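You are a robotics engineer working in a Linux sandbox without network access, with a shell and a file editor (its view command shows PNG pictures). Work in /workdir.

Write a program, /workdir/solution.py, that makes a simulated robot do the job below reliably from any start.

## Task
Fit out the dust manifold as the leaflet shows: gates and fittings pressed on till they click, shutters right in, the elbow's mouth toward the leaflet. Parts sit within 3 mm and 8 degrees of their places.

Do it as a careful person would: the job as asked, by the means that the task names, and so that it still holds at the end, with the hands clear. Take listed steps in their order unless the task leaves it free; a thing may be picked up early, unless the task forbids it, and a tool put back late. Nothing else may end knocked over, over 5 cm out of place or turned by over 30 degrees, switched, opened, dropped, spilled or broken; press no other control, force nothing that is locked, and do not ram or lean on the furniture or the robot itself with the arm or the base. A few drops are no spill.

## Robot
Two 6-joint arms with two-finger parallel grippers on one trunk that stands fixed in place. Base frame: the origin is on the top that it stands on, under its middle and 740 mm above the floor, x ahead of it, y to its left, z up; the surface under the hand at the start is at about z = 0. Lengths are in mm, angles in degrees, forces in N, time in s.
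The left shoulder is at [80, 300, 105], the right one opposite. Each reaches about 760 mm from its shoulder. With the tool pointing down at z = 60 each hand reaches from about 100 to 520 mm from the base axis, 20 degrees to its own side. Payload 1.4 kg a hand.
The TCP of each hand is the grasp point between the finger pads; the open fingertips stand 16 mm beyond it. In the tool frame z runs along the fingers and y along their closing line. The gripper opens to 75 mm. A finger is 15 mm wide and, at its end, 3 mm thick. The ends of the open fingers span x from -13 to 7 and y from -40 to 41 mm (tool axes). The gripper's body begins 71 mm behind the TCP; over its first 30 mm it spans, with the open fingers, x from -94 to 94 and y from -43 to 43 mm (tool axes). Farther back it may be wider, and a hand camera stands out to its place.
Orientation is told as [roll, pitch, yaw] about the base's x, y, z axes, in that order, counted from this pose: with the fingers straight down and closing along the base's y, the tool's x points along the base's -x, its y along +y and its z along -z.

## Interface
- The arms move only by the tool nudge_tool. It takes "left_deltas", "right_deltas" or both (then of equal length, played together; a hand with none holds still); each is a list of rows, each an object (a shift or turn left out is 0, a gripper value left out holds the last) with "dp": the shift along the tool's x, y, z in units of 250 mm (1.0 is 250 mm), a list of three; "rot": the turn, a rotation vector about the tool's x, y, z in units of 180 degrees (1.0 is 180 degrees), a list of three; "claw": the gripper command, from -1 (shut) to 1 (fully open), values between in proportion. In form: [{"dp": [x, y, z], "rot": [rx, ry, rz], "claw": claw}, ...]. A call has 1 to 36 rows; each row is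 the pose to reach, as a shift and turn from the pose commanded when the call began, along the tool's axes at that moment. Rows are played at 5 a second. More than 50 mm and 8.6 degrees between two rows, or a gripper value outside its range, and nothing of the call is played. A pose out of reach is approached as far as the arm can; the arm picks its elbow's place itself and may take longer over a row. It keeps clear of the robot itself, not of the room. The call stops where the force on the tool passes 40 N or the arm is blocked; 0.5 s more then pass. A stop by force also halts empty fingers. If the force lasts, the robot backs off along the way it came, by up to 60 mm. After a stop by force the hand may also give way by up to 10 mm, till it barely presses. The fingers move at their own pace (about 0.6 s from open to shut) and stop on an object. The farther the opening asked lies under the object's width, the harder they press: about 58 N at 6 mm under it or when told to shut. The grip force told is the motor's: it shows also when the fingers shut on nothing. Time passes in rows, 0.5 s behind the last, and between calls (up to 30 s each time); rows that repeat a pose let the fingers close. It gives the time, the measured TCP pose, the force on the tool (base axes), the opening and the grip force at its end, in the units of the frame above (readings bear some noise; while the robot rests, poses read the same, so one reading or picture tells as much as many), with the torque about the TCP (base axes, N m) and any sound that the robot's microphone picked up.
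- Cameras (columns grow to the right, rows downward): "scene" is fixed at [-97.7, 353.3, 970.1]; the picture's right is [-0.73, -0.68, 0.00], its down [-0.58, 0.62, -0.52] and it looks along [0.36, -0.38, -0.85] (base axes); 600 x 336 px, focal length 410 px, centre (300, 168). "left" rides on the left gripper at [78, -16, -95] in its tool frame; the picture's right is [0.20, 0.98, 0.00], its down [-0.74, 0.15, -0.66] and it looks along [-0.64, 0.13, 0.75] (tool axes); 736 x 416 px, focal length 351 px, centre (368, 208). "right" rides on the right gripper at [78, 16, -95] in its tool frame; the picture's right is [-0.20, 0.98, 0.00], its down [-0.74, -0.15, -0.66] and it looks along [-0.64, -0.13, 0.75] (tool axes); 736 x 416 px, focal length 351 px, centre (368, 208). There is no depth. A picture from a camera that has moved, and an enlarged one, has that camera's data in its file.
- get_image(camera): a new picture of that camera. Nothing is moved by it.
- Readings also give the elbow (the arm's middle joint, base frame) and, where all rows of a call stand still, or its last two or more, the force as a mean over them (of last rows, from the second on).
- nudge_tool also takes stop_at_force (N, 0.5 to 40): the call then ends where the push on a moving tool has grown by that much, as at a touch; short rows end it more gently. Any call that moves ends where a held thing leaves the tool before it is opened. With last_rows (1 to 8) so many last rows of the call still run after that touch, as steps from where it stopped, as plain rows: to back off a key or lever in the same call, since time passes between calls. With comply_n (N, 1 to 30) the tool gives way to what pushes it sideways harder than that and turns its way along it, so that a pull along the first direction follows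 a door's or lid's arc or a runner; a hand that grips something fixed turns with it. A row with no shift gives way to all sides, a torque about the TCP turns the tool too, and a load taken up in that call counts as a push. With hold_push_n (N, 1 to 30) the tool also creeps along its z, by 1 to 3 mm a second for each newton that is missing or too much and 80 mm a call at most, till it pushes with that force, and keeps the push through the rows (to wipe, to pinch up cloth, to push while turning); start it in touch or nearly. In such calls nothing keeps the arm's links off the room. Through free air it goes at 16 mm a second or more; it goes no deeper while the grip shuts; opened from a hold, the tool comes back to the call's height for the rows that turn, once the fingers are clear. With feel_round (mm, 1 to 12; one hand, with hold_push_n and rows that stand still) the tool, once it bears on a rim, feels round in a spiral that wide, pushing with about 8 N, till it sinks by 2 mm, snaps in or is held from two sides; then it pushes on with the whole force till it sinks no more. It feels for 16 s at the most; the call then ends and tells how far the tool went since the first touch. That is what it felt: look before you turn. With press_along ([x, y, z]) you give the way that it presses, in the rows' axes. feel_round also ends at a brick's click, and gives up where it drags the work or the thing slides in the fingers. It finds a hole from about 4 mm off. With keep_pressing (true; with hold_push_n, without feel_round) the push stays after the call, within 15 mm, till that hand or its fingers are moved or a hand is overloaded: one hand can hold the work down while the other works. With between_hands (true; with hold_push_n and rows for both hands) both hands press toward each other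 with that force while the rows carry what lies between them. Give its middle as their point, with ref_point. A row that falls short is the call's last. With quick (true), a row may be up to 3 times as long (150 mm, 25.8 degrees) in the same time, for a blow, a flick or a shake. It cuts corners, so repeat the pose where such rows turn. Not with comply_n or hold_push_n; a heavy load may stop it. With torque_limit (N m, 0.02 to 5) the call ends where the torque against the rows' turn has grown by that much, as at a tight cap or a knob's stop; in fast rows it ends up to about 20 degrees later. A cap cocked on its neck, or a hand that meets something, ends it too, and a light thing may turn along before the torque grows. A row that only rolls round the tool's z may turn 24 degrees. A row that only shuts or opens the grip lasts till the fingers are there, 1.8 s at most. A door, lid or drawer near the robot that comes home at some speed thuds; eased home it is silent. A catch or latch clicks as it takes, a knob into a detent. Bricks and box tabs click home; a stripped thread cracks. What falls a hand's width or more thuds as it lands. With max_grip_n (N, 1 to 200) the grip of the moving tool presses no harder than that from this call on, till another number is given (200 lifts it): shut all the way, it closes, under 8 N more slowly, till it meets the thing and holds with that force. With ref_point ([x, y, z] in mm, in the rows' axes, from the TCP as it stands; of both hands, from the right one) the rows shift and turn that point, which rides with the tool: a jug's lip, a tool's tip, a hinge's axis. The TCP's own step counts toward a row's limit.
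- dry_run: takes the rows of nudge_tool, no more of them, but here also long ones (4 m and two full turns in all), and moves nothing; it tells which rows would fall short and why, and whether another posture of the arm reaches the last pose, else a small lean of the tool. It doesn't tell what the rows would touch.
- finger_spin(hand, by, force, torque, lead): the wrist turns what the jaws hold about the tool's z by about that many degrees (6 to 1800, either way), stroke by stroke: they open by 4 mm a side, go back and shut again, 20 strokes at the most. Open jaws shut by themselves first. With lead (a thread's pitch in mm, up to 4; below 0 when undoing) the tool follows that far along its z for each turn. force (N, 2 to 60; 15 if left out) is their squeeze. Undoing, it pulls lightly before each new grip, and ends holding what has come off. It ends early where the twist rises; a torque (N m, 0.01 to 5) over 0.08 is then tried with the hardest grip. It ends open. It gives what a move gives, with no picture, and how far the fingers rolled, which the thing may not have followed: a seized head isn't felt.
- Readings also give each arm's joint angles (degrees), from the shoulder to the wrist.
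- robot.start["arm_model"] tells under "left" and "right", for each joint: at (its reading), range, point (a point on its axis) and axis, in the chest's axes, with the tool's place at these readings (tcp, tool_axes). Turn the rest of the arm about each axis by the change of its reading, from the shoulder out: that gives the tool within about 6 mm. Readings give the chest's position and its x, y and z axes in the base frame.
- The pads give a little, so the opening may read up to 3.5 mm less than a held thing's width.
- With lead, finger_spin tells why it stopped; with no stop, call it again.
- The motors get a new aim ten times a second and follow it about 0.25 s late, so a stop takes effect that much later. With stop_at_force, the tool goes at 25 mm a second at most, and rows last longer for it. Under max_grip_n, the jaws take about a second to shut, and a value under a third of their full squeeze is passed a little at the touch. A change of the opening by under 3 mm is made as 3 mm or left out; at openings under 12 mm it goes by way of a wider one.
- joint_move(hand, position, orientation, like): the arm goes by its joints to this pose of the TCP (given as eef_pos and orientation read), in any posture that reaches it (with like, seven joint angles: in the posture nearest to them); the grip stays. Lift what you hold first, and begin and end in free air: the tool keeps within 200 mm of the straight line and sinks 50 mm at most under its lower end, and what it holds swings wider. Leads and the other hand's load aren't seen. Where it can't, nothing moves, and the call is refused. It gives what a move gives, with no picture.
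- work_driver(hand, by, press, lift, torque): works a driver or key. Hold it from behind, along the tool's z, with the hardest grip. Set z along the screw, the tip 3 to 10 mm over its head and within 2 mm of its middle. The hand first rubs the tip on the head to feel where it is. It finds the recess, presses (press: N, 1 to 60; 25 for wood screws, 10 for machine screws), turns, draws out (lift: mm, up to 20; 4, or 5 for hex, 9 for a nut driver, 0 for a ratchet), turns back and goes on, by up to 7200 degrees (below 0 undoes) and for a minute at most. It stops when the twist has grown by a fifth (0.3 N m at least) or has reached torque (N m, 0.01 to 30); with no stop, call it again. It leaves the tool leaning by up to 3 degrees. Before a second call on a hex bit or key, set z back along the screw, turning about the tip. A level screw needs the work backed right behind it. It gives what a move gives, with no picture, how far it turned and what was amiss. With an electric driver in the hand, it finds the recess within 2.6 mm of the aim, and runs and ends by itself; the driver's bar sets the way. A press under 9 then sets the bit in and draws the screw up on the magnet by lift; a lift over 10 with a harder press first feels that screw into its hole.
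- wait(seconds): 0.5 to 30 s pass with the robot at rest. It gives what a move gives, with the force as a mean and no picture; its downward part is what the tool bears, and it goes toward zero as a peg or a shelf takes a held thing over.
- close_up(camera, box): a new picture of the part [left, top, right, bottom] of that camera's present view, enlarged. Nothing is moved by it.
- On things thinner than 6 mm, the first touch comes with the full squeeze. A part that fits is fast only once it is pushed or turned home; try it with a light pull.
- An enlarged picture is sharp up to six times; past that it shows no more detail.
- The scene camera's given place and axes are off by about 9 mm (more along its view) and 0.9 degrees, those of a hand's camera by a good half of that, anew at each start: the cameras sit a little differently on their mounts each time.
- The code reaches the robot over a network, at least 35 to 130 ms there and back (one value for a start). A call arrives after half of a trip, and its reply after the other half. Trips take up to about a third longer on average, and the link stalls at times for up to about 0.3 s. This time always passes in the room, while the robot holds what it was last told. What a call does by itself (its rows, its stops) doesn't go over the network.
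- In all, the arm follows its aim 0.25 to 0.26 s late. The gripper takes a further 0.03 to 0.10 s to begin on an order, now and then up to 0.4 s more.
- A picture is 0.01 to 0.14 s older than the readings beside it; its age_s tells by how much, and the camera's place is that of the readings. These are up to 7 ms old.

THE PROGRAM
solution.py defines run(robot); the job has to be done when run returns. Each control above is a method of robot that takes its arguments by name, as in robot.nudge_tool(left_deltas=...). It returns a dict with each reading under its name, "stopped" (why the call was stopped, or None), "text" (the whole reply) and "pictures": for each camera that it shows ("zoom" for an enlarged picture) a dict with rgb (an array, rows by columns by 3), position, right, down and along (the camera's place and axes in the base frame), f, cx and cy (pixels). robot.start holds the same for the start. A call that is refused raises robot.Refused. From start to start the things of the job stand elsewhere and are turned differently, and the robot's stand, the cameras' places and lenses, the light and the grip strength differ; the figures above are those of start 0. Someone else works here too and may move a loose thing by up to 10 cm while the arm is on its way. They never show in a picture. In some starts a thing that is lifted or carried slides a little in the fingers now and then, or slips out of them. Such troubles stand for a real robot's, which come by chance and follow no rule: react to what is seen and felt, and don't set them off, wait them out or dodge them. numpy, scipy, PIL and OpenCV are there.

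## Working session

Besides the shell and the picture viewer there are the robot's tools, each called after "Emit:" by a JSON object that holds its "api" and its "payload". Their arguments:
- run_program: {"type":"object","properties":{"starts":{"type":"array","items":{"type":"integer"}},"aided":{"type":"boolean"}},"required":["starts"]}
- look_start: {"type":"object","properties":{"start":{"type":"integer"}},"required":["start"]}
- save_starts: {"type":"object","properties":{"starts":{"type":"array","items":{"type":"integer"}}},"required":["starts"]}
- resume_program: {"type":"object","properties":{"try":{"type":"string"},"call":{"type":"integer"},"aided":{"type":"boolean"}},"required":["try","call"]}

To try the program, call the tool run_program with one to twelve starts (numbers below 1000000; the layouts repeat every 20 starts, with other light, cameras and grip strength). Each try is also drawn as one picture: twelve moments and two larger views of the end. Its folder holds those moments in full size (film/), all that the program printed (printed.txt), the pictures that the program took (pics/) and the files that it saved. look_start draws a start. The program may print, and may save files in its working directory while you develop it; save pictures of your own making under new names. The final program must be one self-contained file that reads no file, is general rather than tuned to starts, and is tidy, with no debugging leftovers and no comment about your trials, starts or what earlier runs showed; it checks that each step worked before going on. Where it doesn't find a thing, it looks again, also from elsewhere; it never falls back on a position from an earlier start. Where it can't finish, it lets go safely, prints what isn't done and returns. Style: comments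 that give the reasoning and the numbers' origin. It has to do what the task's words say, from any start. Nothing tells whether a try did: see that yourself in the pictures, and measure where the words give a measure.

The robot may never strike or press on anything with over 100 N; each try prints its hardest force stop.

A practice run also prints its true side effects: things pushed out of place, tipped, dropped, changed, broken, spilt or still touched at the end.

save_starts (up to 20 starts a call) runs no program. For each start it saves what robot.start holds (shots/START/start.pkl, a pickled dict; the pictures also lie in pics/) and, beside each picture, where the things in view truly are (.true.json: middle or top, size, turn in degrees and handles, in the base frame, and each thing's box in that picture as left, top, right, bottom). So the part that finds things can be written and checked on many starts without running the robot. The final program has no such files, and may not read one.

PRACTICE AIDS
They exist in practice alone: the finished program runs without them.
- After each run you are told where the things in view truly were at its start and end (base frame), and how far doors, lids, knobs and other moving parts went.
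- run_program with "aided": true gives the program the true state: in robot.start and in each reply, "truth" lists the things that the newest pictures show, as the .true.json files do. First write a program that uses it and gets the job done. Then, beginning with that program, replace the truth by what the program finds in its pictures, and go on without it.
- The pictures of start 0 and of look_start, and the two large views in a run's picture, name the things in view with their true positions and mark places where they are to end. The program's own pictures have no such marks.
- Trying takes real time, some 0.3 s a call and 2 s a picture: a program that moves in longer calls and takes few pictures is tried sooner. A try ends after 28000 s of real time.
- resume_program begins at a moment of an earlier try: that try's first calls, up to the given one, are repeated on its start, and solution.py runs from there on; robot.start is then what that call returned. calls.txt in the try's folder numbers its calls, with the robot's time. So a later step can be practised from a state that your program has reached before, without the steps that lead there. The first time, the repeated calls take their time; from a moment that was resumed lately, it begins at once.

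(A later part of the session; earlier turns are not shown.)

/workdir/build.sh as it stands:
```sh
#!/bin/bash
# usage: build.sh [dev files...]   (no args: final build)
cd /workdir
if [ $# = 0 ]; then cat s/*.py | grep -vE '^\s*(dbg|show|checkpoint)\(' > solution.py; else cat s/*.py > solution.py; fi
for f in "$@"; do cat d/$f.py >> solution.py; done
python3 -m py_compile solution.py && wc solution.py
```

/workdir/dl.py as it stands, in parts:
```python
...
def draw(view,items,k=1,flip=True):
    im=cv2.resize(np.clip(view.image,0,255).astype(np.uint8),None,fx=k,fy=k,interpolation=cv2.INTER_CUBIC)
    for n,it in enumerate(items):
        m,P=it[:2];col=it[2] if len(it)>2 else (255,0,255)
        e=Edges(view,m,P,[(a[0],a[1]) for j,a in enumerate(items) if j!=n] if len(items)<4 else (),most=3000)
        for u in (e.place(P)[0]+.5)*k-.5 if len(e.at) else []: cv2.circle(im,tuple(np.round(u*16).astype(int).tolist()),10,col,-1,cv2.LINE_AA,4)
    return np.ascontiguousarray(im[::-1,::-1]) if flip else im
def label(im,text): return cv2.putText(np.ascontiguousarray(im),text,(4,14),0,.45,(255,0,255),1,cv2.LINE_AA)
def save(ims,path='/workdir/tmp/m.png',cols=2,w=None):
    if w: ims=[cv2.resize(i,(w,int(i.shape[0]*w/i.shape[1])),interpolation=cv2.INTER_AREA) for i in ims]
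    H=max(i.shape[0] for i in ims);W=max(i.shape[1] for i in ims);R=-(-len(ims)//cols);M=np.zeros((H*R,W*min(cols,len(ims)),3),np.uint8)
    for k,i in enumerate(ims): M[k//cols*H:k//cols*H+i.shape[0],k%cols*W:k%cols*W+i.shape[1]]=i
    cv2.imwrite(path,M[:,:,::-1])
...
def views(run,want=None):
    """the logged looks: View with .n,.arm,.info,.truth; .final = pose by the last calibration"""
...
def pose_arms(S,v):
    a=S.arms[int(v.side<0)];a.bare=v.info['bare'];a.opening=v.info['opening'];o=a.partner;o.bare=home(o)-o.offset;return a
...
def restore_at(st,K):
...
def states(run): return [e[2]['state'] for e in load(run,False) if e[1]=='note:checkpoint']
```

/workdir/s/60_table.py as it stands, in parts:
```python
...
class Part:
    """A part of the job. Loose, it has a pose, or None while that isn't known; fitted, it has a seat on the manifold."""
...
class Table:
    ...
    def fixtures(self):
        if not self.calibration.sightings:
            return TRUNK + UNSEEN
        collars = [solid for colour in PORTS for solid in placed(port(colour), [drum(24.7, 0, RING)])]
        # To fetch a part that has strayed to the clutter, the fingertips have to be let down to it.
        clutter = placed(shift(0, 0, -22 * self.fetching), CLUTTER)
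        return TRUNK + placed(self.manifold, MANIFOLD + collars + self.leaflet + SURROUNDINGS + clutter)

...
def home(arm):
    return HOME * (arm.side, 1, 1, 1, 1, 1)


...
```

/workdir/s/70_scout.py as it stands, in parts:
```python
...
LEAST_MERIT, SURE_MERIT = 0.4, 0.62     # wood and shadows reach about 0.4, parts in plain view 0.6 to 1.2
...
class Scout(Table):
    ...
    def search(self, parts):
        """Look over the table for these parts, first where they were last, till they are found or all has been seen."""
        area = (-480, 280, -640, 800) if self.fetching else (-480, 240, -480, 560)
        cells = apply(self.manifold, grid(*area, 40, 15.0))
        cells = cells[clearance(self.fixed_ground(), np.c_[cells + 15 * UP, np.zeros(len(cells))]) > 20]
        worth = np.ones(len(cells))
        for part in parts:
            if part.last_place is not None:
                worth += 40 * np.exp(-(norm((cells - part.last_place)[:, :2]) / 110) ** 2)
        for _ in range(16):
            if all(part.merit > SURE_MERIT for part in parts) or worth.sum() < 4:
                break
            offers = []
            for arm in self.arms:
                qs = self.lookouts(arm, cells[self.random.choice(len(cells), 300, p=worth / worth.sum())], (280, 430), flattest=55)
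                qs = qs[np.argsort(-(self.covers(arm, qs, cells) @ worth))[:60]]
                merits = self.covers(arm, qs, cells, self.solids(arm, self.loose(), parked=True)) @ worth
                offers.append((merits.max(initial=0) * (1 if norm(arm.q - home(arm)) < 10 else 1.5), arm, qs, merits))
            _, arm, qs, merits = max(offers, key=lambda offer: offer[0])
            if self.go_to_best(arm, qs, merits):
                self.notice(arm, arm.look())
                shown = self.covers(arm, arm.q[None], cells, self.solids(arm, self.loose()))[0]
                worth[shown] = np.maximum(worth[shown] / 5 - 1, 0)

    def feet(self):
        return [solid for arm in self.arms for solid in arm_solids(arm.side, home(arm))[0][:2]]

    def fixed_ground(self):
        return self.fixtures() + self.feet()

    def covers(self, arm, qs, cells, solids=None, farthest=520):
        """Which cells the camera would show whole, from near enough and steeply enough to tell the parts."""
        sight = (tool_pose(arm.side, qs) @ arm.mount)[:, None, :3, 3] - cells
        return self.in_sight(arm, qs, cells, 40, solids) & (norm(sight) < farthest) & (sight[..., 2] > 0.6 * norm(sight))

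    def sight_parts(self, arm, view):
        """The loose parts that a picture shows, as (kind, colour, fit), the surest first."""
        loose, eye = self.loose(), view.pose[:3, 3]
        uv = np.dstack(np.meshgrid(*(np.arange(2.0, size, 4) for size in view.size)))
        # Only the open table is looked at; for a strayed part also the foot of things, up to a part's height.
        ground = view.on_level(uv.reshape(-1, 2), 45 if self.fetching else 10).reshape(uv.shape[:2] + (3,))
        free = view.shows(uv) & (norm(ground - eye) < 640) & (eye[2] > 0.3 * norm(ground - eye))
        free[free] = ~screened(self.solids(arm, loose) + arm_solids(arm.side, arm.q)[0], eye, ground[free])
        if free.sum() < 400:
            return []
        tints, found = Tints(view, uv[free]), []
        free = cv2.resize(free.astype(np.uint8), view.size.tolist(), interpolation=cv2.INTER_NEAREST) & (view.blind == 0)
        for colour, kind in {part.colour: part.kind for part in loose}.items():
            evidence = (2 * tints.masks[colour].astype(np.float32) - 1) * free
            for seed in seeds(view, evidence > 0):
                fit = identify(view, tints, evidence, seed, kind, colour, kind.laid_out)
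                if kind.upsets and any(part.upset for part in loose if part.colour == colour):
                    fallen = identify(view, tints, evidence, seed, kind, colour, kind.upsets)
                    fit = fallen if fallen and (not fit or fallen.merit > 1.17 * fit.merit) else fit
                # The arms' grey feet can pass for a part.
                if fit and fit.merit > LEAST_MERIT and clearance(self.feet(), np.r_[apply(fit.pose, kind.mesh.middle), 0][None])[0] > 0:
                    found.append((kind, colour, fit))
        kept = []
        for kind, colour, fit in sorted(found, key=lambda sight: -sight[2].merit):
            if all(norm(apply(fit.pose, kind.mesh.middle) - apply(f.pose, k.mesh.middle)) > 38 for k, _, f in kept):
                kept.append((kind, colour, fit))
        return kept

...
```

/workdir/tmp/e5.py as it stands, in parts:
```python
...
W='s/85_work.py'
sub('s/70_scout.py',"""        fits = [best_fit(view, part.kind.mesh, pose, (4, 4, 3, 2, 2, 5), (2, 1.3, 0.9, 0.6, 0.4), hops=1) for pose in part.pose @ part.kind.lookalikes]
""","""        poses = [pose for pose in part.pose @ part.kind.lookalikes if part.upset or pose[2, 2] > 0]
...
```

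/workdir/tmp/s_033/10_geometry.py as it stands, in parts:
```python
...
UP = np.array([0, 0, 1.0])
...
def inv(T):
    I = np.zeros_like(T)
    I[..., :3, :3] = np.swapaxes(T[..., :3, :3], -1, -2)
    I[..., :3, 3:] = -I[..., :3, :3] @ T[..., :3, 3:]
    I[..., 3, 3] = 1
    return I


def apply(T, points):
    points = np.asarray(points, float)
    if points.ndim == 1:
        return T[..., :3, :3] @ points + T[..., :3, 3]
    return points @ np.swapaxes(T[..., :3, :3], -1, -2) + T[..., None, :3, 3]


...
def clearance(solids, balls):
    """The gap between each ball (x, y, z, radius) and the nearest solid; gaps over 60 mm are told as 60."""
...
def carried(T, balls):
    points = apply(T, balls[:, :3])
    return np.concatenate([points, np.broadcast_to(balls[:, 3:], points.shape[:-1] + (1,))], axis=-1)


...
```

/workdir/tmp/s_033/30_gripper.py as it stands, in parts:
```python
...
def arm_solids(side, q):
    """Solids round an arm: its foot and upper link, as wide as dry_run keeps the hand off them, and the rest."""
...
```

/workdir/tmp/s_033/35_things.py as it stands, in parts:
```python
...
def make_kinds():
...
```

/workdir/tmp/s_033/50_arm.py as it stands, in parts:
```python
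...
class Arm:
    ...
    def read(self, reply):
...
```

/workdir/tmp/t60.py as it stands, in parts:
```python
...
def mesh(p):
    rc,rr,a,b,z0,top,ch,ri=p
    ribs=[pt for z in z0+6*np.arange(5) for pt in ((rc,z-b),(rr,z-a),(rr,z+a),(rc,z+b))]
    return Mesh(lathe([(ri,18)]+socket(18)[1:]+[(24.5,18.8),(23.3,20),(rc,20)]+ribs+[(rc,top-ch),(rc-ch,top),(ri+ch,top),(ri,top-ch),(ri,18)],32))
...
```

```bash
cd /workdir && export OMP_NUM_THREADS=1 OPENBLAS_NUM_THREADS=1 && cat > tmp/t118.py <<'E'
exec(open('/workdir/dl.py').read())
K=make_kinds();ims=[]
for run,ns in (('033_start13',(44,46,68)),('033_start15',(57,61)),('033_start51',(74,449)),('033_start52',(47,65))):
    ST=states(run)
    for v in views(run,set(ns)):
        st=[s for s in ST if s['n']<=v.n][-1];S=restore_at(st,K);a=pose_arms(S,v)
        S.parts=S.parts+[Part(k,c,[]) for c,k in {p.colour:p.kind for p in S.parts}.items()]
        for p in S.parts[12:]: p.upset=True;p.strayed=True
        for k,c,f in S.sight_parts(a,v):
            m=apply(f.pose,k.mesh.middle)
            if f.merit<0.6:
                print(run,v.n,c,k.name,round(f.merit,2),apply(inv(S.manifold),m).round(),clearance(S.fixed_ground(),np.r_[m,0][None]).round(),clearance(S.fixed_ground(),carried(f.pose,k.balls)).min().round(),flush=True)
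                ims.append(label(draw(v,[(k.mesh,f.pose)]),f'{run} {v.n} {c} {f.merit:.2f}'))
if ims: save(ims[:12],cols=3,w=600)
E
timeout 560 python3 tmp/t118.py
```

```text
033_start13 44 yellow gate 0.49 [-127.  143.   26.] [60.] 39.0
033_start13 44 steel shutter 0.43 [-146.   36.    9.] [60.] 45.0
033_start13 44 steel shutter 0.42 [117. 304.   5.] [60.] 60.0
033_start13 46 steel shutter 0.49 [-146.   31.    9.] [60.] 47.0
033_start13 46 white cap 0.47 [-164.  -65.   25.] [60.] 60.0
033_start13 68 steel shutter 0.46 [ 109. -220.   11.] [-15.] -41.0
033_start15 57 red gate 0.55 [-118. -151.   26.] [60.] 26.0
033_start15 57 steel shutter 0.49 [ 108. -111.   12.] [-14.] -39.0
033_start15 57 grey reducer 0.47 [ 104. -165.   21.] [-5.] -25.0
033_start15 61 steel shutter 0.56 [-159.  432.    9.] [60.] 60.0
033_start15 61 black elbow 0.44 [ 23. 338.  28.] [60.] 60.0
033_start15 61 white cap 0.4 [ 90. 218.  25.] [-2.] -23.0
033_start51 74 steel shutter 0.44 [ 99. 273.   4.] [-15.] -36.0
033_start51 449 steel shutter 0.43 [102. 272.   4.] [-18.] -38.0
033_start52 47 steel shutter 0.47 [  86. -239.    4.] [-14.] -32.0
033_start52 65 white cap 0.58 [  82. -220.   25.] [-0.] -16.0
```

View /workdir/tmp/m.png

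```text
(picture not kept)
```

```bash
cd /workdir && export OMP_NUM_THREADS=1 OPENBLAS_NUM_THREADS=1 && python3 - <<'E'
p='s/70_scout.py';t=open(p).read()
t=t.replace('''    def feet(self):
        return [solid for arm in self.arms for solid in arm_solids(arm.side, home(arm))[0][:2]]

    def fixed_ground(self):
        return self.fixtures() + self.feet()
''','''    def fixed_ground(self):
        feet = [solid for arm in self.arms for solid in arm_solids(arm.side, home(arm))[0][:2]]
        return self.fixtures() + feet

    def room_at(self, points):
        """How far these places are from the fixed things, at the height of a part's middle."""
        return clearance(self.fixed_ground(), np.c_[points[:, :2], np.tile((25, 0), (len(points), 1))])
''')
t=t.replace('''                # The arms' grey feet can pass for a part.
                if fit and fit.merit > LEAST_MERIT and clearance(self.feet(), np.r_[apply(fit.pose, kind.mesh.middle), 0][None])[0] > 0:
''','''                # The leaflet's edge and the arms' feet can pass for a part.
                if fit and fit.merit > LEAST_MERIT and self.room_at(apply(fit.pose, kind.mesh.middle)[None])[0] > 5:
''')
t=t.replace('''        cells = cells[clearance(self.fixed_ground(), np.c_[cells + 15 * UP, np.zeros(len(cells))]) > 20]
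''','''        cells = cells[self.room_at(cells) > 15]
''')
open(p,'w').write(t)
E
diff tmp/s_033/70_scout.py s/70_scout.py; timeout 500 python3 tmp/t118.py
```

```text
68,69c68,70
<         cells = apply(self.manifold, grid(-480, 240, -480, 560, 40, 15.0))
<         cells = cells[clearance(self.fixed_ground(), np.c_[cells, np.zeros(len(cells))]) > 20]
---
>         area = (-480, 280, -640, 800) if self.fetching else (-480, 240, -480, 560)
>         cells = apply(self.manifold, grid(*area, 40, 15.0))
>         cells = cells[self.room_at(cells) > 15]
92a94,97
>     def room_at(self, points):
>         """How far these places are from the fixed things, at the height of a part's middle."""
>         return clearance(self.fixed_ground(), np.c_[points[:, :2], np.tile((25, 0), (len(points), 1))])
> 
102c107,108
<         ground = view.on_level(uv.reshape(-1, 2), 10).reshape(uv.shape[:2] + (3,))
---
>         # Only the open table is looked at; for a strayed part also the foot of things, up to a part's height.
>         ground = view.on_level(uv.reshape(-1, 2), 45 if self.fetching else 10).reshape(uv.shape[:2] + (3,))
116c122,123
<                 if fit and fit.merit > LEAST_MERIT:
---
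>                 # The leaflet's edge and the arms' feet can pass for a part.
>                 if fit and fit.merit > LEAST_MERIT and self.room_at(apply(fit.pose, kind.mesh.middle)[None])[0] > 5:
033_start13 44 yellow gate 0.49 [-127.  143.   26.] [60.] 39.0
033_start13 44 steel shutter 0.43 [-146.   36.    9.] [60.] 45.0
033_start13 44 steel shutter 0.42 [117. 304.   5.] [60.] 60.0
033_start13 46 steel shutter 0.49 [-146.   31.    9.] [60.] 47.0
033_start13 46 white cap 0.47 [-164.  -65.   25.] [60.] 60.0
033_start15 57 red gate 0.55 [-118. -151.   26.] [60.] 26.0
033_start15 61 steel shutter 0.56 [-159.  432.    9.] [60.] 60.0
033_start15 61 black elbow 0.44 [ 23. 338.  28.] [60.] 60.0
```

```bash
cd /workdir && ./build.sh && cp solution.py tmp/solution_037.py && rm -rf tmp/s_037 && cp -r s tmp/s_037 && diff tmp/solution_034.py solution.py | grep -c '^[<>]'; grep -n "dbg\|show(\|checkpoint\|truth\|open(" solution.py; python3 -m pyflakes solution.py 2>&1 | head; awk 'length>150' solution.py | wc -l
```

```text
  2219  15909 121242 solution.py
33
python3.13: No module named pyflakes
0
```

Emit:
{"api": "run_program", "payload": {"starts": [110,111,112,113,114,115,116,117,118,119]}}

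```text
start 110: the program ran to its end; ended at 5864 s after 3357 calls; force stops 0; side effects: none; picture: runs/037_start110/film.png
truly, at the start (base frame, mm): gate shutter middle [237.0, 38.0, 10.0], turned -75.0 degrees; gate shutter middle [343.0, -4.0, 10.0], turned -107.0 degrees; gate shutter middle [231.0, 289.0, 10.0], turned -11.0 degrees; gate shutter middle [146.0, -204.0, 10.0], turned -63.0 degrees; red blast gate middle [334.0, -121.0, 25.0], turned -151.0 degrees; black elbow middle [449.0, 268.0, 23.0], turned -86.0 degrees; yellow blast gate middle [300.0, 127.0, 25.0], turned -72.0 degrees; grey reducer middle [215.0, -300.0, 21.0], turned 106.0 degrees; green blast gate middle [362.0, -215.0, 25.0], turned -8.0 degrees; ribbed hose cuff middle [236.0, 386.0, 27.0], turned 166.0 degrees; blue blast gate middle [336.0, 266.0, 25.0], turned 142.0 degrees; blanking cap middle [454.0, -275.0, 12.0], turned 11.0 degrees; pointed infill middle [380.0, -496.0, 10.0], turned 0.0 degrees; pointed infill middle [500.0, -496.0, 10.0], turned 0.0 degrees; under bar middle [438.0, -546.0, 10.0], turned 0.0 degrees; under bar middle [438.0, -590.0, 10.0], turned 0.0 degrees
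truly, at the end (base frame, mm): gate shutter middle [458.0, 45.0, 88.0], turned -89.0 degrees; gate shutter middle [458.0, 135.0, 88.0], turned -91.0 degrees; gate shutter middle [458.0, -135.0, 88.0], turned -90.0 degrees; gate shutter middle [332.0, 62.0, 10.0], turned -50.0 degrees; red blast gate middle [470.0, 135.0, 82.0], turned -90.0 degrees; black elbow middle [449.0, 268.0, 23.0], turned -86.0 degrees; yellow blast gate middle [470.0, 45.0, 82.0], turned -90.0 degrees; grey reducer middle [215.0, -300.0, 21.0], turned 106.0 degrees; green blast gate middle [470.0, -45.0, 82.0], turned 90.0 degrees; ribbed hose cuff middle [236.0, 386.0, 27.0], turned 166.0 degrees; blue blast gate middle [470.0, -135.0, 82.0], turned -90.0 degrees; blanking cap middle [454.0, -275.0, 12.0], turned 11.0 degrees; pointed infill middle [380.0, -496.0, 10.0], turned 0.0 degrees; halved infill middle [265.0, -580.0, 10.0], turned -90.0 degrees; under bar middle [438.0, -546.0, 10.0], turned 0.0 degrees; pointed infill middle [500.0, -496.0, 10.0], turned 0.0 degrees
Setback: the steel shutter does not go into its seat.
Setback: the left arm finds no way.
Setback: the steel shutter does not go into its seat.
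Setback: the steel shutter does not go into its seat.
Setback: the steel shutter does not go into its seat.
Setback: the right arm was stopped: stopped in row 16 (right hand): the held thing left the tool; the commanded pose is now the measured one.
Setback: the steel shutter does not go into its seat.
Setback: the left arm was stopped: stopped in row 5 (left hand): the held thing left the tool; the commanded pose is now the measured one.
Setback: the steel shutter does not go into its seat.
Setback: the steel shutter does not go into its seat.
Setback: the steel shutter does not go into its seat.
Setback: the steel shutter does not go into its seat.
Setback: the steel shutter does not go into its seat.
Setback: the right arm was stopped: stopped in row 5 (right hand): the held thing left the tool; the commanded pose is now the measured one.
Setback: the right arm was stopped: stopped in row 4 (right hand): the held thing left the tool; the commanded pose is now the measured one.
Not done: 1 steel shutter not fitted; 1 black elbow not fitted; 1 grey reducer not fitted; 1 orange cuff not fitted; 1 white cap not fitted; the shutter at the red port was not seen to be right in; the shutter at the yellow port was not seen to be right in; the shutter at the green port was not seen to be right in; the shutter at the blue port was not seen to be right in.

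start 111: the program ran to its end; ended at 1856 s after 890 calls; force stops 0; side effects: none; picture: runs/037_start111/film.png
truly, at the start (base frame, mm): gate shutter middle [277.0, 72.0, 10.0], turned -89.0 degrees; gate shutter middle [319.0, 3.0, 10.0], turned -89.0 degrees; gate shutter middle [280.0, 399.0, 10.0], turned -132.0 degrees; gate shutter middle [224.0, -312.0, 10.0], turned -151.0 degrees; red blast gate middle [371.0, -119.0, 25.0], turned 65.0 degrees; black elbow middle [464.0, 477.0, 23.0], turned 43.0 degrees; yellow blast gate middle [297.0, 198.0, 25.0], turned -85.0 degrees; grey reducer middle [425.0, -357.0, 21.0], turned 46.0 degrees; green blast gate middle [527.0, -227.0, 25.0], turned -3.0 degrees; ribbed hose cuff middle [317.0, 285.0, 27.0], turned 138.0 degrees; blue blast gate middle [474.0, 313.0, 25.0], turned -123.0 degrees; pointed infill middle [380.0, -446.0, 10.0], turned 0.0 degrees; pointed infill middle [500.0, -446.0, 10.0], turned 0.0 degrees; under bar middle [438.0, -496.0, 10.0], turned 0.0 degrees; under bar middle [438.0, -540.0, 10.0], turned 0.0 degrees; leaflet middle [651.0, 143.0, 133.0], turned -91.0 degrees
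truly, at the end (base frame, mm): gate shutter middle [458.0, 95.0, 88.0], turned -90.0 degrees; gate shutter middle [458.0, 185.0, 88.0], turned -90.0 degrees; gate shutter middle [458.0, 5.0, 88.0], turned -90.0 degrees; gate shutter middle [458.0, -85.0, 88.0], turned -90.0 degrees; red blast gate middle [470.0, 185.0, 82.0], turned -90.0 degrees; black elbow middle [480.0, 185.0, 126.0], turned -90.0 degrees; yellow blast gate middle [470.0, 95.0, 82.0], turned -90.0 degrees; grey reducer middle [470.0, 95.0, 120.0], turned 122.0 degrees; green blast gate middle [470.0, 5.0, 82.0], turned -90.0 degrees; ribbed hose cuff middle [470.0, 5.0, 116.0], turned 51.0 degrees; blue blast gate middle [470.0, -85.0, 82.0], turned -90.0 degrees; blanking cap middle [470.0, -85.0, 101.0], turned -83.0 degrees; halved infill middle [265.0, -530.0, 10.0], turned -90.0 degrees; pointed infill middle [380.0, -446.0, 10.0], turned 0.0 degrees; under bar middle [438.0, -496.0, 10.0], turned 0.0 degrees; under bar middle [438.0, -540.0, 10.0], turned 0.0 degrees
Setback: the red gate is not where it was.
Setback: the right arm was stopped: stopped in row 5 (right hand): the held thing left the tool; the commanded pose is now the measured one.
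The manifold is fitted out.

start 112: the program ran to its end; ended at 1581 s after 756 calls; force stops 0; side effects: none; picture: runs/037_start112/film.png
truly, at the start (base frame, mm): gate shutter middle [161.0, -152.0, 10.0], turned -108.0 degrees; gate shutter middle [300.0, -170.0, 10.0], turned -93.0 degrees; gate shutter middle [280.0, 281.0, 10.0], turned 23.0 degrees; red blast gate middle [335.0, -292.0, 25.0], turned 82.0 degrees; black elbow middle [564.0, 111.0, 23.0], turned 9.0 degrees; yellow blast gate middle [337.0, -43.0, 25.0], turned -167.0 degrees; grey reducer middle [295.0, -424.0, 21.0], turned 122.0 degrees; green blast gate middle [437.0, -410.0, 25.0], turned -87.0 degrees; ribbed hose cuff middle [155.0, 62.0, 27.0], turned -36.0 degrees; blue blast gate middle [375.0, 97.0, 25.0], turned -90.0 degrees; blanking cap middle [560.0, -495.0, 12.0], turned -167.0 degrees; model slat middle [346.0, 509.0, 5.0], turned 0.0 degrees; leaflet middle [641.0, -218.0, 133.0], turned -91.0 degrees; model slat middle [354.0, 556.0, 5.0], turned 0.0 degrees; model slat middle [342.0, 603.0, 5.0], turned 0.0 degrees; pointed infill middle [380.0, -646.0, 10.0], turned 0.0 degrees
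truly, at the end (base frame, mm): gate shutter middle [458.0, -285.0, 88.0], turned -90.0 degrees; gate shutter middle [458.0, -195.0, 88.0], turned -90.0 degrees; gate shutter middle [458.0, -105.0, 88.0], turned -90.0 degrees; gate shutter middle [458.0, -15.0, 88.0], turned -90.0 degrees; red blast gate middle [470.0, -15.0, 82.0], turned -90.0 degrees; black elbow middle [480.0, -15.0, 126.0], turned -90.0 degrees; yellow blast gate middle [470.0, -105.0, 82.0], turned -90.0 degrees; grey reducer middle [470.0, -105.0, 120.0], turned -166.0 degrees; green blast gate middle [470.0, -195.0, 82.0], turned -90.0 degrees; ribbed hose cuff middle [470.0, -195.0, 116.0], turned -125.0 degrees; blue blast gate middle [470.0, -285.0, 82.0], turned -90.0 degrees; blanking cap middle [470.0, -285.0, 101.0], turned -152.0 degrees; model slat middle [346.0, 509.0, 5.0], turned 0.0 degrees; model slat middle [354.0, 556.0, 5.0], turned 0.0 degrees; pointed infill middle [380.0, -646.0, 10.0], turned 0.0 degrees; pointed infill middle [500.0, -646.0, 10.0], turned 0.0 degrees
Setback: the left arm was stopped: stopped in row 12 (left hand): the held thing left the tool; the commanded pose is now the measured one.
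Setback: the left arm was stopped: stopped in row 5 (left hand): the held thing left the tool; the commanded pose is now the measured one.
Setback: the right arm was stopped: stopped in row 10 (right hand): the held thing left the tool; the commanded pose is now the measured one.
The manifold is fitted out.

start 113: the program ran to its end; ended at 1402 s after 691 calls; force stops 0; side effects: none; picture: runs/037_start113/film.png
truly, at the start (base frame, mm): gate shutter middle [323.0, -64.0, 10.0], turned -123.0 degrees; gate shutter middle [280.0, -142.0, 10.0], turned -90.0 degrees; gate shutter middle [226.0, 195.0, 10.0], turned -60.0 degrees; gate shutter middle [237.0, -390.0, 10.0], turned -55.0 degrees; red blast gate middle [268.0, -216.0, 25.0], turned -82.0 degrees; black elbow middle [560.0, 176.0, 23.0], turned 165.0 degrees; yellow blast gate middle [343.0, 40.0, 25.0], turned -92.0 degrees; grey reducer middle [239.0, -502.0, 21.0], turned -102.0 degrees; green blast gate middle [376.0, -329.0, 25.0], turned 62.0 degrees; ribbed hose cuff middle [436.0, 257.0, 27.0], turned -164.0 degrees; blue blast gate middle [323.0, 125.0, 25.0], turned -76.0 degrees; leaflet middle [658.0, -154.0, 133.0], turned -92.0 degrees; model slat middle [346.0, 559.0, 5.0], turned 0.0 degrees; pointed infill middle [380.0, -596.0, 10.0], turned 0.0 degrees; pointed infill middle [500.0, -596.0, 10.0], turned 0.0 degrees; under bar middle [438.0, -646.0, 10.0], turned 0.0 degrees
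truly, at the end (base frame, mm): gate shutter middle [458.0, -145.0, 88.0], turned -90.0 degrees; gate shutter middle [458.0, -235.0, 88.0], turned -90.0 degrees; gate shutter middle [458.0, 35.0, 88.0], turned -90.0 degrees; red blast gate middle [470.0, 35.0, 82.0], turned -90.0 degrees; black elbow middle [480.0, 35.0, 126.0], turned -90.0 degrees; grey reducer middle [470.0, -55.0, 120.0], turned -164.0 degrees; green blast gate middle [470.0, -145.0, 82.0], turned -90.0 degrees; ribbed hose cuff middle [470.0, -145.0, 116.0], turned 107.0 degrees; blue blast gate middle [470.0, -235.0, 82.0], turned -90.0 degrees; blanking cap middle [470.0, -235.0, 101.0], turned -114.0 degrees; pointed infill middle [380.0, -596.0, 10.0], turned 0.0 degrees; halved infill middle [265.0, -680.0, 10.0], turned -90.0 degrees; pointed infill middle [500.0, -596.0, 10.0], turned 0.0 degrees; under bar middle [438.0, -646.0, 10.0], turned 0.0 degrees; under bar middle [438.0, -690.0, 10.0], turned 0.0 degrees; frame stile middle [428.0, -742.0, 10.0], turned 0.0 degrees
The manifold is fitted out.

start 114: the program ran to its end; ended at 1462 s after 717 calls; force stops 0; side effects: none; picture: runs/037_start114/film.png
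truly, at the start (base frame, mm): gate shutter middle [310.0, -59.0, 10.0], turned -58.0 degrees; gate shutter middle [267.0, -145.0, 10.0], turned -80.0 degrees; gate shutter middle [197.0, 227.0, 10.0], turned 14.0 degrees; gate shutter middle [198.0, -424.0, 10.0], turned -72.0 degrees; red blast gate middle [292.0, -234.0, 25.0], turned -117.0 degrees; black elbow middle [488.0, 309.0, 23.0], turned 65.0 degrees; yellow blast gate middle [326.0, 30.0, 25.0], turned 174.0 degrees; grey reducer middle [303.0, -416.0, 21.0], turned -87.0 degrees; green blast gate middle [405.0, -394.0, 25.0], turned -107.0 degrees; ribbed hose cuff middle [477.0, 202.0, 27.0], turned -160.0 degrees; blue blast gate middle [355.0, 146.0, 25.0], turned -39.0 degrees; blanking cap middle [580.0, -397.0, 12.0], turned -120.0 degrees; model slat middle [346.0, 559.0, 5.0], turned 0.0 degrees; pointed infill middle [380.0, -596.0, 10.0], turned 0.0 degrees; leaflet middle [669.0, -100.0, 133.0], turned -90.0 degrees; model slat middle [354.0, 606.0, 5.0], turned 0.0 degrees
truly, at the end (base frame, mm): gate shutter middle [458.0, -235.0, 88.0], turned -91.0 degrees; gate shutter middle [457.0, 35.0, 88.0], turned -91.0 degrees; gate shutter middle [458.0, -55.0, 88.0], turned -91.0 degrees; gate shutter middle [458.0, -145.0, 88.0], turned -90.0 degrees; red blast gate middle [470.0, 35.0, 82.0], turned -90.0 degrees; black elbow middle [480.0, 35.0, 126.0], turned -91.0 degrees; yellow blast gate middle [470.0, -55.0, 82.0], turned -90.0 degrees; grey reducer middle [470.0, -55.0, 120.0], turned -153.0 degrees; green blast gate middle [470.0, -145.0, 82.0], turned -90.0 degrees; ribbed hose cuff middle [470.0, -145.0, 116.0], turned 129.0 degrees; blue blast gate middle [470.0, -235.0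, 82.0], turned -90.0 degrees; blanking cap middle [470.0, -235.0, 101.0], turned -121.0 degrees; pointed infill middle [380.0, -596.0, 10.0], turned 0.0 degrees; halved infill middle [265.0, -680.0, 10.0], turned -90.0 degrees; under bar middle [438.0, -646.0, 10.0], turned 0.0 degrees; pointed infill middle [500.0, -596.0, 10.0], turned 0.0 degrees
Setback: the steel shutter is not where it was.
The manifold is fitted out.

start 115: the program ran to its end; ended at 1406 s after 705 calls; force stops 0; side effects: none; picture: runs/037_start115/film.png
truly, at the start (base frame, mm): gate shutter middle [250.0, 147.0, 10.0], turned -124.0 degrees; gate shutter middle [313.0, -18.0, 10.0], turned -78.0 degrees; gate shutter middle [312.0, 476.0, 10.0], turned -118.0 degrees; gate shutter middle [239.0, -214.0, 10.0], turned -46.0 degrees; red blast gate middle [353.0, -100.0, 25.0], turned -104.0 degrees; black elbow middle [497.0, 391.0, 23.0], turned 146.0 degrees; yellow blast gate middle [383.0, 84.0, 25.0], turned -65.0 degrees; grey reducer middle [504.0, -295.0, 21.0], turned 141.0 degrees; green blast gate middle [379.0, -242.0, 25.0], turned -137.0 degrees; ribbed hose cuff middle [248.0, 235.0, 27.0], turned 120.0 degrees; blue blast gate middle [339.0, 294.0, 25.0], turned -78.0 degrees; blanking cap middle [196.0, -10.0, 12.0], turned -73.0 degrees; pointed infill middle [380.0, -446.0, 10.0], turned 0.0 degrees; pointed infill middle [500.0, -446.0, 10.0], turned 0.0 degrees; under bar middle [438.0, -496.0, 10.0], turned 0.0 degrees; under bar middle [438.0, -540.0, 10.0], turned 0.0 degrees
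truly, at the end (base frame, mm): gate shutter middle [458.0, -85.0, 88.0], turned -90.0 degrees; gate shutter middle [458.0, 185.0, 88.0], turned -90.0 degrees; gate shutter middle [458.0, 95.0, 88.0], turned -90.0 degrees; gate shutter middle [458.0, 5.0, 88.0], turned -90.0 degrees; red blast gate middle [470.0, 185.0, 82.0], turned -90.0 degrees; black elbow middle [480.0, 185.0, 126.0], turned -89.0 degrees; yellow blast gate middle [470.0, 95.0, 82.0], turned -90.0 degrees; grey reducer middle [470.0, 95.0, 120.0], turned 138.0 degrees; green blast gate middle [470.0, 5.0, 82.0], turned -90.0 degrees; ribbed hose cuff middle [470.0, 5.0, 116.0], turned 75.0 degrees; blue blast gate middle [470.0, -85.0, 82.0], turned -90.0 degrees; blanking cap middle [470.0, -85.0, 101.0], turned -163.0 degrees; pointed infill middle [380.0, -446.0, 10.0], turned 0.0 degrees; under bar middle [438.0, -496.0, 10.0], turned 0.0 degrees; under bar middle [438.0, -540.0, 10.0], turned 0.0 degrees; pointed infill middle [500.0, -446.0, 10.0], turned 0.0 degrees
Setback: the blue gate is not where it was.
Setback: the right arm was stopped: stopped in row 5 (right hand): the held thing left the tool; the commanded pose is now the measured one.
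The manifold is fitted out.

start 116: the program ran to its end; ended at 1566 s after 775 calls; force stops 0; side effects: none; picture: runs/037_start116/film.png
truly, at the start (base frame, mm): gate shutter middle [254.0, -187.0, 10.0], turned -96.0 degrees; gate shutter middle [250.0, -340.0, 10.0], turned -80.0 degrees; gate shutter middle [146.0, 18.0, 10.0], turned 95.0 degrees; gate shutter middle [267.0, -640.0, 10.0], turned 154.0 degrees; red blast gate middle [378.0, -280.0, 25.0], turned 168.0 degrees; black elbow middle [511.0, 126.0, 23.0], turned -64.0 degrees; yellow blast gate middle [388.0, -116.0, 25.0], turned 101.0 degrees; grey reducer middle [635.0, -623.0, 21.0], turned -70.0 degrees; green blast gate middle [270.0, -490.0, 25.0], turned -69.0 degrees; ribbed hose cuff middle [132.0, 141.0, 27.0], turned 61.0 degrees; blue blast gate middle [227.0, -106.0, 25.0], turned -69.0 degrees; blanking cap middle [55.0, -459.0, 12.0], turned 32.0 degrees; model slat middle [346.0, 409.0, 5.0], turned 0.0 degrees; model slat middle [354.0, 456.0, 5.0], turned 0.0 degrees; model slat middle [342.0, 503.0, 5.0], turned 0.0 degrees; leaflet middle [656.0, -259.0, 133.0], turned -87.0 degrees
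truly, at the end (base frame, mm): gate shutter middle [458.0, -385.0, 88.0], turned -90.0 degrees; gate shutter middle [458.0, -115.0, 88.0], turned -90.0 degrees; gate shutter middle [458.0, -205.0, 88.0], turned -90.0 degrees; gate shutter middle [458.0, -295.0, 88.0], turned -90.0 degrees; red blast gate middle [470.0, -115.0, 82.0], turned -90.0 degrees; black elbow middle [480.0, -115.0, 126.0], turned -90.0 degrees; yellow blast gate middle [470.0, -205.0, 82.0], turned -90.0 degrees; grey reducer middle [470.0, -205.0, 120.0], turned -136.0 degrees; green blast gate middle [470.0, -295.0, 82.0], turned -90.0 degrees; ribbed hose cuff middle [470.0, -295.0, 116.0], turned -24.0 degrees; blue blast gate middle [470.0, -385.0, 82.0], turned -90.0 degrees; blanking cap middle [470.0, -385.0, 101.0], turned -54.0 degrees; model slat middle [346.0, 409.0, 5.0], turned 0.0 degrees; model slat middle [354.0, 456.0, 5.0], turned 0.0 degrees; model slat middle [342.0, 503.0, 5.0], turned 0.0 degrees; forked post middle [180.0, 461.0, 10.0], turned 0.0 degrees
The manifold is fitted out.

start 117: the program ran to its end; ended at 1465 s after 714 calls; force stops 0; side effects: none; picture: runs/037_start117/film.png
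truly, at the start (base frame, mm): gate shutter middle [276.0, -70.0, 10.0], turned -90.0 degrees; gate shutter middle [206.0, -226.0, 10.0], turned -131.0 degrees; gate shutter middle [304.0, 186.0, 10.0], turned 160.0 degrees; gate shutter middle [175.0, -451.0, 10.0], turned 155.0 degrees; red blast gate middle [321.0, -240.0, 25.0], turned 82.0 degrees; black elbow middle [447.0, 176.0, 23.0], turned 57.0 degrees; grey reducer middle [306.0, -566.0, 21.0], turned -117.0 degrees; green blast gate middle [321.0, -372.0, 25.0], turned -160.0 degrees; ribbed hose cuff middle [145.0, -38.0, 27.0], turned 19.0 degrees; blue blast gate middle [330.0, 58.0, 25.0], turned 65.0 degrees; blanking cap middle [465.0, -439.0, 12.0], turned -180.0 degrees; model slat middle [346.0, 509.0, 5.0], turned 0.0 degrees; model slat middle [354.0, 556.0, 5.0], turned 0.0 degrees; leaflet middle [652.0, -139.0, 133.0], turned -94.0 degrees; model slat middle [342.0, 603.0, 5.0], turned 0.0 degrees; pointed infill middle [380.0, -646.0, 10.0], turned 0.0 degrees
truly, at the end (base frame, mm): gate shutter middle [458.0, -285.0, 88.0], turned -90.0 degrees; gate shutter middle [458.0, -15.0, 88.0], turned -90.0 degrees; gate shutter middle [458.0, -105.0, 88.0], turned -90.0 degrees; gate shutter middle [458.0, -195.0, 88.0], turned -90.0 degrees; red blast gate middle [470.0, -15.0, 82.0], turned -90.0 degrees; black elbow middle [480.0, -15.0, 126.0], turned -90.0 degrees; yellow blast gate middle [470.0, -105.0, 82.0], turned -90.0 degrees; grey reducer middle [470.0, -105.0, 120.0], turned -136.0 degrees; green blast gate middle [470.0, -195.0, 82.0], turned -90.0 degrees; ribbed hose cuff middle [470.0, -195.0, 116.0], turned -66.0 degrees; blue blast gate middle [470.0, -285.0,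 82.0], turned -90.0 degrees; blanking cap middle [470.0, -285.0, 101.0], turned 125.0 degrees; model slat middle [346.0, 509.0, 5.0], turned 0.0 degrees; model slat middle [354.0, 556.0, 5.0], turned 0.0 degrees; forked post middle [180.0, 561.0, 10.0], turned 0.0 degrees; model slat middle [342.0, 603.0, 5.0], turned 0.0 degrees
The manifold is fitted out.

start 118: the program ran to its end; ended at 1677 s after 836 calls; force stops 0; side effects: none; picture: runs/037_start118/film.png
truly, at the start (base frame, mm): gate shutter middle [337.0, 83.0, 10.0], turned -103.0 degrees; gate shutter middle [222.0, -39.0, 10.0], turned -173.0 degrees; gate shutter middle [284.0, 369.0, 10.0], turned -50.0 degrees; gate shutter middle [221.0, -220.0, 10.0], turned 123.0 degrees; red blast gate middle [346.0, -65.0, 25.0], turned -62.0 degrees; black elbow middle [639.0, 335.0, 23.0], turned -132.0 degrees; yellow blast gate middle [337.0, 172.0, 25.0], turned -123.0 degrees; grey reducer middle [504.0, -263.0, 21.0], turned -113.0 degrees; green blast gate middle [346.0, -186.0, 25.0], turned 20.0 degrees; ribbed hose cuff middle [220.0, 93.0, 27.0], turned 166.0 degrees; blue blast gate middle [447.0, 358.0, 25.0], turned -80.0 degrees; blanking cap middle [187.0, -137.0, 12.0], turned 174.0 degrees; pointed infill middle [380.0, -446.0, 10.0], turned 0.0 degrees; pointed infill middle [500.0, -446.0, 10.0], turned 0.0 degrees; under bar middle [438.0, -496.0, 10.0], turned 0.0 degrees; under bar middle [438.0, -540.0, 10.0], turned 0.0 degrees
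truly, at the end (base frame, mm): gate shutter middle [458.0, 95.0, 88.0], turned -90.0 degrees; gate shutter middle [458.0, 185.0, 88.0], turned -90.0 degrees; gate shutter middle [458.0, -85.0, 88.0], turned -90.0 degrees; gate shutter middle [458.0, 5.0, 88.0], turned -91.0 degrees; red blast gate middle [470.0, 185.0, 82.0], turned -90.0 degrees; black elbow middle [480.0, 185.0, 126.0], turned -90.0 degrees; yellow blast gate middle [470.0, 95.0, 82.0], turned -90.0 degrees; grey reducer middle [470.0, 95.0, 120.0], turned -146.0 degrees; green blast gate middle [470.0, 5.0, 82.0], turned -90.0 degrees; ribbed hose cuff middle [470.0, 5.0, 116.0], turned 174.0 degrees; blue blast gate middle [470.0, -85.0, 82.0], turned -90.0 degrees; blanking cap middle [470.0, -85.0, 101.0], turned 59.0 degrees; pointed infill middle [380.0, -446.0, 10.0], turned 0.0 degrees; under bar middle [438.0, -496.0, 10.0], turned 0.0 degrees; under bar middle [438.0, -540.0, 10.0], turned 0.0 degrees; pointed infill middle [500.0, -446.0, 10.0], turned 0.0 degrees
Setback: the right arm was stopped: stopped in row 6 (right hand): the held thing left the tool; the commanded pose is now the measured one.
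Setback: the left arm was stopped: stopped in row 8 (left hand): the held thing left the tool; the commanded pose is now the measured one.
Setback: the right arm was stopped: stopped in row 11 (right hand): the held thing left the tool; the commanded pose is now the measured one.
Setback: the left arm was stopped: stopped in row 9 (left hand): the held thing left the tool; the commanded pose is now the measured one.
Setback: the right arm was stopped: stopped in row 5 (right hand): the held thing left the tool; the commanded pose is now the measured one.
The manifold is fitted out.

start 119: the program ran to its end; ended at 2190 s after 1036 calls; force stops 0; side effects: none; picture: runs/037_start119/film.png
truly, at the start (base frame, mm): gate shutter middle [199.0, 112.0, 10.0], turned 93.0 degrees; gate shutter middle [261.0, -8.0, 10.0], turned -122.0 degrees; gate shutter middle [252.0, 344.0, 10.0], turned -163.0 degrees; gate shutter middle [195.0, -210.0, 10.0], turned -42.0 degrees; red blast gate middle [375.0, 2.0, 25.0], turned 137.0 degrees; black elbow middle [450.0, 325.0, 23.0], turned 138.0 degrees; yellow blast gate middle [342.0, 149.0, 25.0], turned 8.0 degrees; grey reducer middle [566.0, -284.0, 21.0], turned 3.0 degrees; green blast gate middle [476.0, -266.0, 25.0], turned 179.0 degrees; ribbed hose cuff middle [494.0, 436.0, 27.0], turned 145.0 degrees; blue blast gate middle [239.0, 195.0, 25.0], turned -66.0 degrees; blanking cap middle [324.0, -323.0, 12.0], turned -92.0 degrees; pointed infill middle [380.0, -446.0, 10.0], turned 0.0 degrees; pointed infill middle [500.0, -446.0, 10.0], turned 0.0 degrees; under bar middle [438.0, -496.0, 10.0], turned 0.0 degrees; under bar middle [438.0, -540.0, 10.0], turned 0.0 degrees
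truly, at the end (base frame, mm): gate shutter middle [458.0, -85.0, 88.0], turned -90.0 degrees; gate shutter middle [458.0, 96.0, 88.0], turned -91.0 degrees; gate shutter middle [458.0, 185.0, 88.0], turned -90.0 degrees; gate shutter middle [458.0, 5.0, 88.0], turned -90.0 degrees; red blast gate middle [470.0, 185.0, 82.0], turned -90.0 degrees; black elbow middle [480.0, 185.0, 126.0], turned -90.0 degrees; yellow blast gate middle [470.0, 95.0, 82.0], turned -91.0 degrees; grey reducer middle [470.0, 95.0, 120.0], turned 96.0 degrees; green blast gate middle [470.0, 5.0, 82.0], turned -90.0 degrees; ribbed hose cuff middle [470.0, 5.0, 116.0], turned 134.0 degrees; blue blast gate middle [470.0, -85.0, 82.0], turned -90.0 degrees; blanking cap middle [470.0, -85.0, 101.0], turned -122.0 degrees; pointed infill middle [380.0, -446.0, 10.0], turned 0.0 degrees; halved infill middle [265.0, -530.0, 10.0], turned -90.0 degrees; under bar middle [438.0, -496.0, 10.0], turned 0.0 degrees; under bar middle [438.0, -540.0, 10.0], turned 0.0 degrees
Setback: the left arm was stopped: stopped in row 6 (left hand): the held thing left the tool; the commanded pose is now the measured one.
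The yellow gate has come off.
Setback: the right arm was stopped: stopped in row 5 (right hand): the held thing left the tool; the commanded pose is now the measured one.
The manifold is fitted out.
```

```bash
cd /workdir; cmp solution.py tmp/solution_037.py && echo same; ls runs/037_start110/pics | head -80 | tr '\n' ' '; echo; grep -v nudge runs/037_start110/calls.txt | head -120 | tr '\n' ';'; cat runs/037_start110/pics/$(ls runs/037_start110/pics | grep zoom | grep json | head -1)
```

```text
same
000_left.json 000_left.png 000_right.json 000_right.png 000_scene.json 000_scene.png 001_left.json 001_left.png 005_left.json 005_left.png 007_right.json 007_right.png 011_right.json 011_right.png 016_left.json 016_left.png 020_left.json 020_left.png 024_left.json 024_left.png 027_left.json 027_left.png 030_left.json 030_left.png 037_right.json 037_right.png 041_right.json 041_right.png 046_right.json 046_right.png 050_right.json 050_right.png 054_right.json 054_right.png 058_right.json 058_right.png 062_right.json 062_right.png 068_left.json 068_left.png 073_left.json 073_left.png 078_right.json 078_right.png 082_right.json 082_right.png 086_right.json 086_right.png 092_left.json 092_left.png 098_left.json 098_left.png 1005_zoom.json 1005_zoom.png 1017_zoom.json 1017_zoom.png 1025_zoom.json 1025_zoom.png 1038_zoom.json 1038_zoom.png 103_left.json 103_left.png 1044_zoom.json 1044_zoom.png 1050_zoom.json 1050_zoom.png 1064_left.json 1064_left.png 1070_right.json 1070_right.png 1072_right.json 1072_right.png 1079_zoom.json 1079_zoom.png 1081_zoom.json 1081_zoom.png 1088_zoom.json 1088_zoom.png 108_right.json 108_right.png 
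1 3.2 s get_image;3 6.0 s joint_move;4 6.0 s get_image;6 8.4 s get_image;8 11.0 s joint_move;9 11.0 s get_image;13 20.2 s get_image;16 27.6 s get_image;19 32.9 s get_image;21 37.2 s get_image;23 42.9 s get_image;28 58.8 s get_image;31 67.6 s get_image;35 77.0 s get_image;38 85.6 s get_image;41 89.8 s get_image;44 96.1 s get_image;47 103.5 s get_image;51 116.6 s get_image;55 126.9 s get_image;59 138.9 s get_image;62 148.0 s get_image;65 158.7 s get_image;70 171.6 s get_image;75 182.9 s get_image;79 194.4 s get_image;83 206.7 s get_image;85 210.9 s get_image;88 221.7 s get_image;92 230.8 s get_image;96 240.3 s get_image;101 257.6 s get_image;103 265.0 s get_image;104 266.1 s close_up;107 272.0 s get_image;108 273.2 s close_up;111 279.3 s get_image;112 280.5 s close_up;114 286.5 s get_image;115 287.4 s close_up;119 296.0 s get_image;123 303.5 s get_image;130 316.9 s close_up;133 323.6 s close_up;144 342.7 s close_up;149 350.8 s close_up;161 378.9 s get_image;163 383.7 s get_image;168 393.5 s close_up;171 398.5 s close_up;178 410.3 s close_up;189 434.3 s get_image;193 442.2 s get_image;198 452.1 s close_up;202 460.1 s close_up;210 472.3 s get_image;217 489.7 s get_image;219 493.8 s get_image;226 507.1 s close_up;230 514.4 s close_up;237 526.6 s close_up;246 541.9 s close_up;258 568.9 s get_image;262 576.8 s get_image;267 586.3 s close_up;269 590.5 s close_up;277 602.6 s get_image;281 611.6 s get_image;283 615.3 s get_image;288 625.0 s close_up;291 629.6 s close_up;302 648.3 s close_up;316 685.0 s get_image;318 688.1 s get_image;323 697.3 s close_up;326 701.1 s close_up;331 709.4 s close_up;338 720.7 s close_up;353 756.2 s get_image;355 759.2 s get_image;360 768.6 s close_up;364 775.5 s close_up;371 787.1 s close_up;376 794.9 s close_up;379 799.1 s close_up;387 816.4 s close_up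;393 830.1 s close_up;405 853.7 s close_up;411 867.5 s close_up;426 896.8 s get_image;429 901.0 s get_image;431 904.4 s get_image;436 913.7 s close_up;439 917.4 s close_up;448 932.8 s close_up;451 937.1 s close_up;465 964.7 s get_image;467 968.3 s get_image;472 977.6 s close_up;485 999.0 s get_image;491 1013.7 s get_image;493 1017.1 s get_image;500 1029.8 s close_up;503 1033.8 s close_up;510 1045.5 s close_up;516 1060.3 s close_up;522 1075.1 s close_up;525 1079.3 s close_up;535 1101.3 s close_up;545 1122.3 s close_up;555 1143.6 s close_up;570 1176.4 s get_image;573 1180.6 s get_image;575 1184.0 s get_image;582 1196.6 s close_up;584 1201.5 s close_up;589 1209.9 s close_up;597 1227.1 s close_up;609 1251.5 s close_up;615 1264.4 s close_up;{"position": [234.5, -87.8, 128.4], "right": [-0.2244, 0.9273, -0.2998], "down": [-0.0089, 0.3057, 0.9521], "along": [0.9744, 0.2164, -0.0603], "f": 785.2, "cx": 402.7, "cy": 299.7, "age_s": 0.029}
```

```bash
cd /workdir; python3 - <<'E'
import glob,cv2,numpy as np,os
fs=sorted([f for f in glob.glob('runs/037_start110/pics/*_zoom.png')],key=lambda f:int(os.path.basename(f).split('_')[0]))[:16]
ims=[]
for f in fs:
    im=cv2.imread(f);im=cv2.resize(im,(450,255),interpolation=cv2.INTER_AREA)[::-1,::-1].copy()
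    cv2.putText(im,os.path.basename(f),(4,14),0,.5,(255,0,255),1);ims.append(im)
cv2.imwrite('tmp/m.png',np.vstack([np.hstack(ims[i:i+4]) for i in range(0,16,4)]))
E
```

```text
(no output)
```

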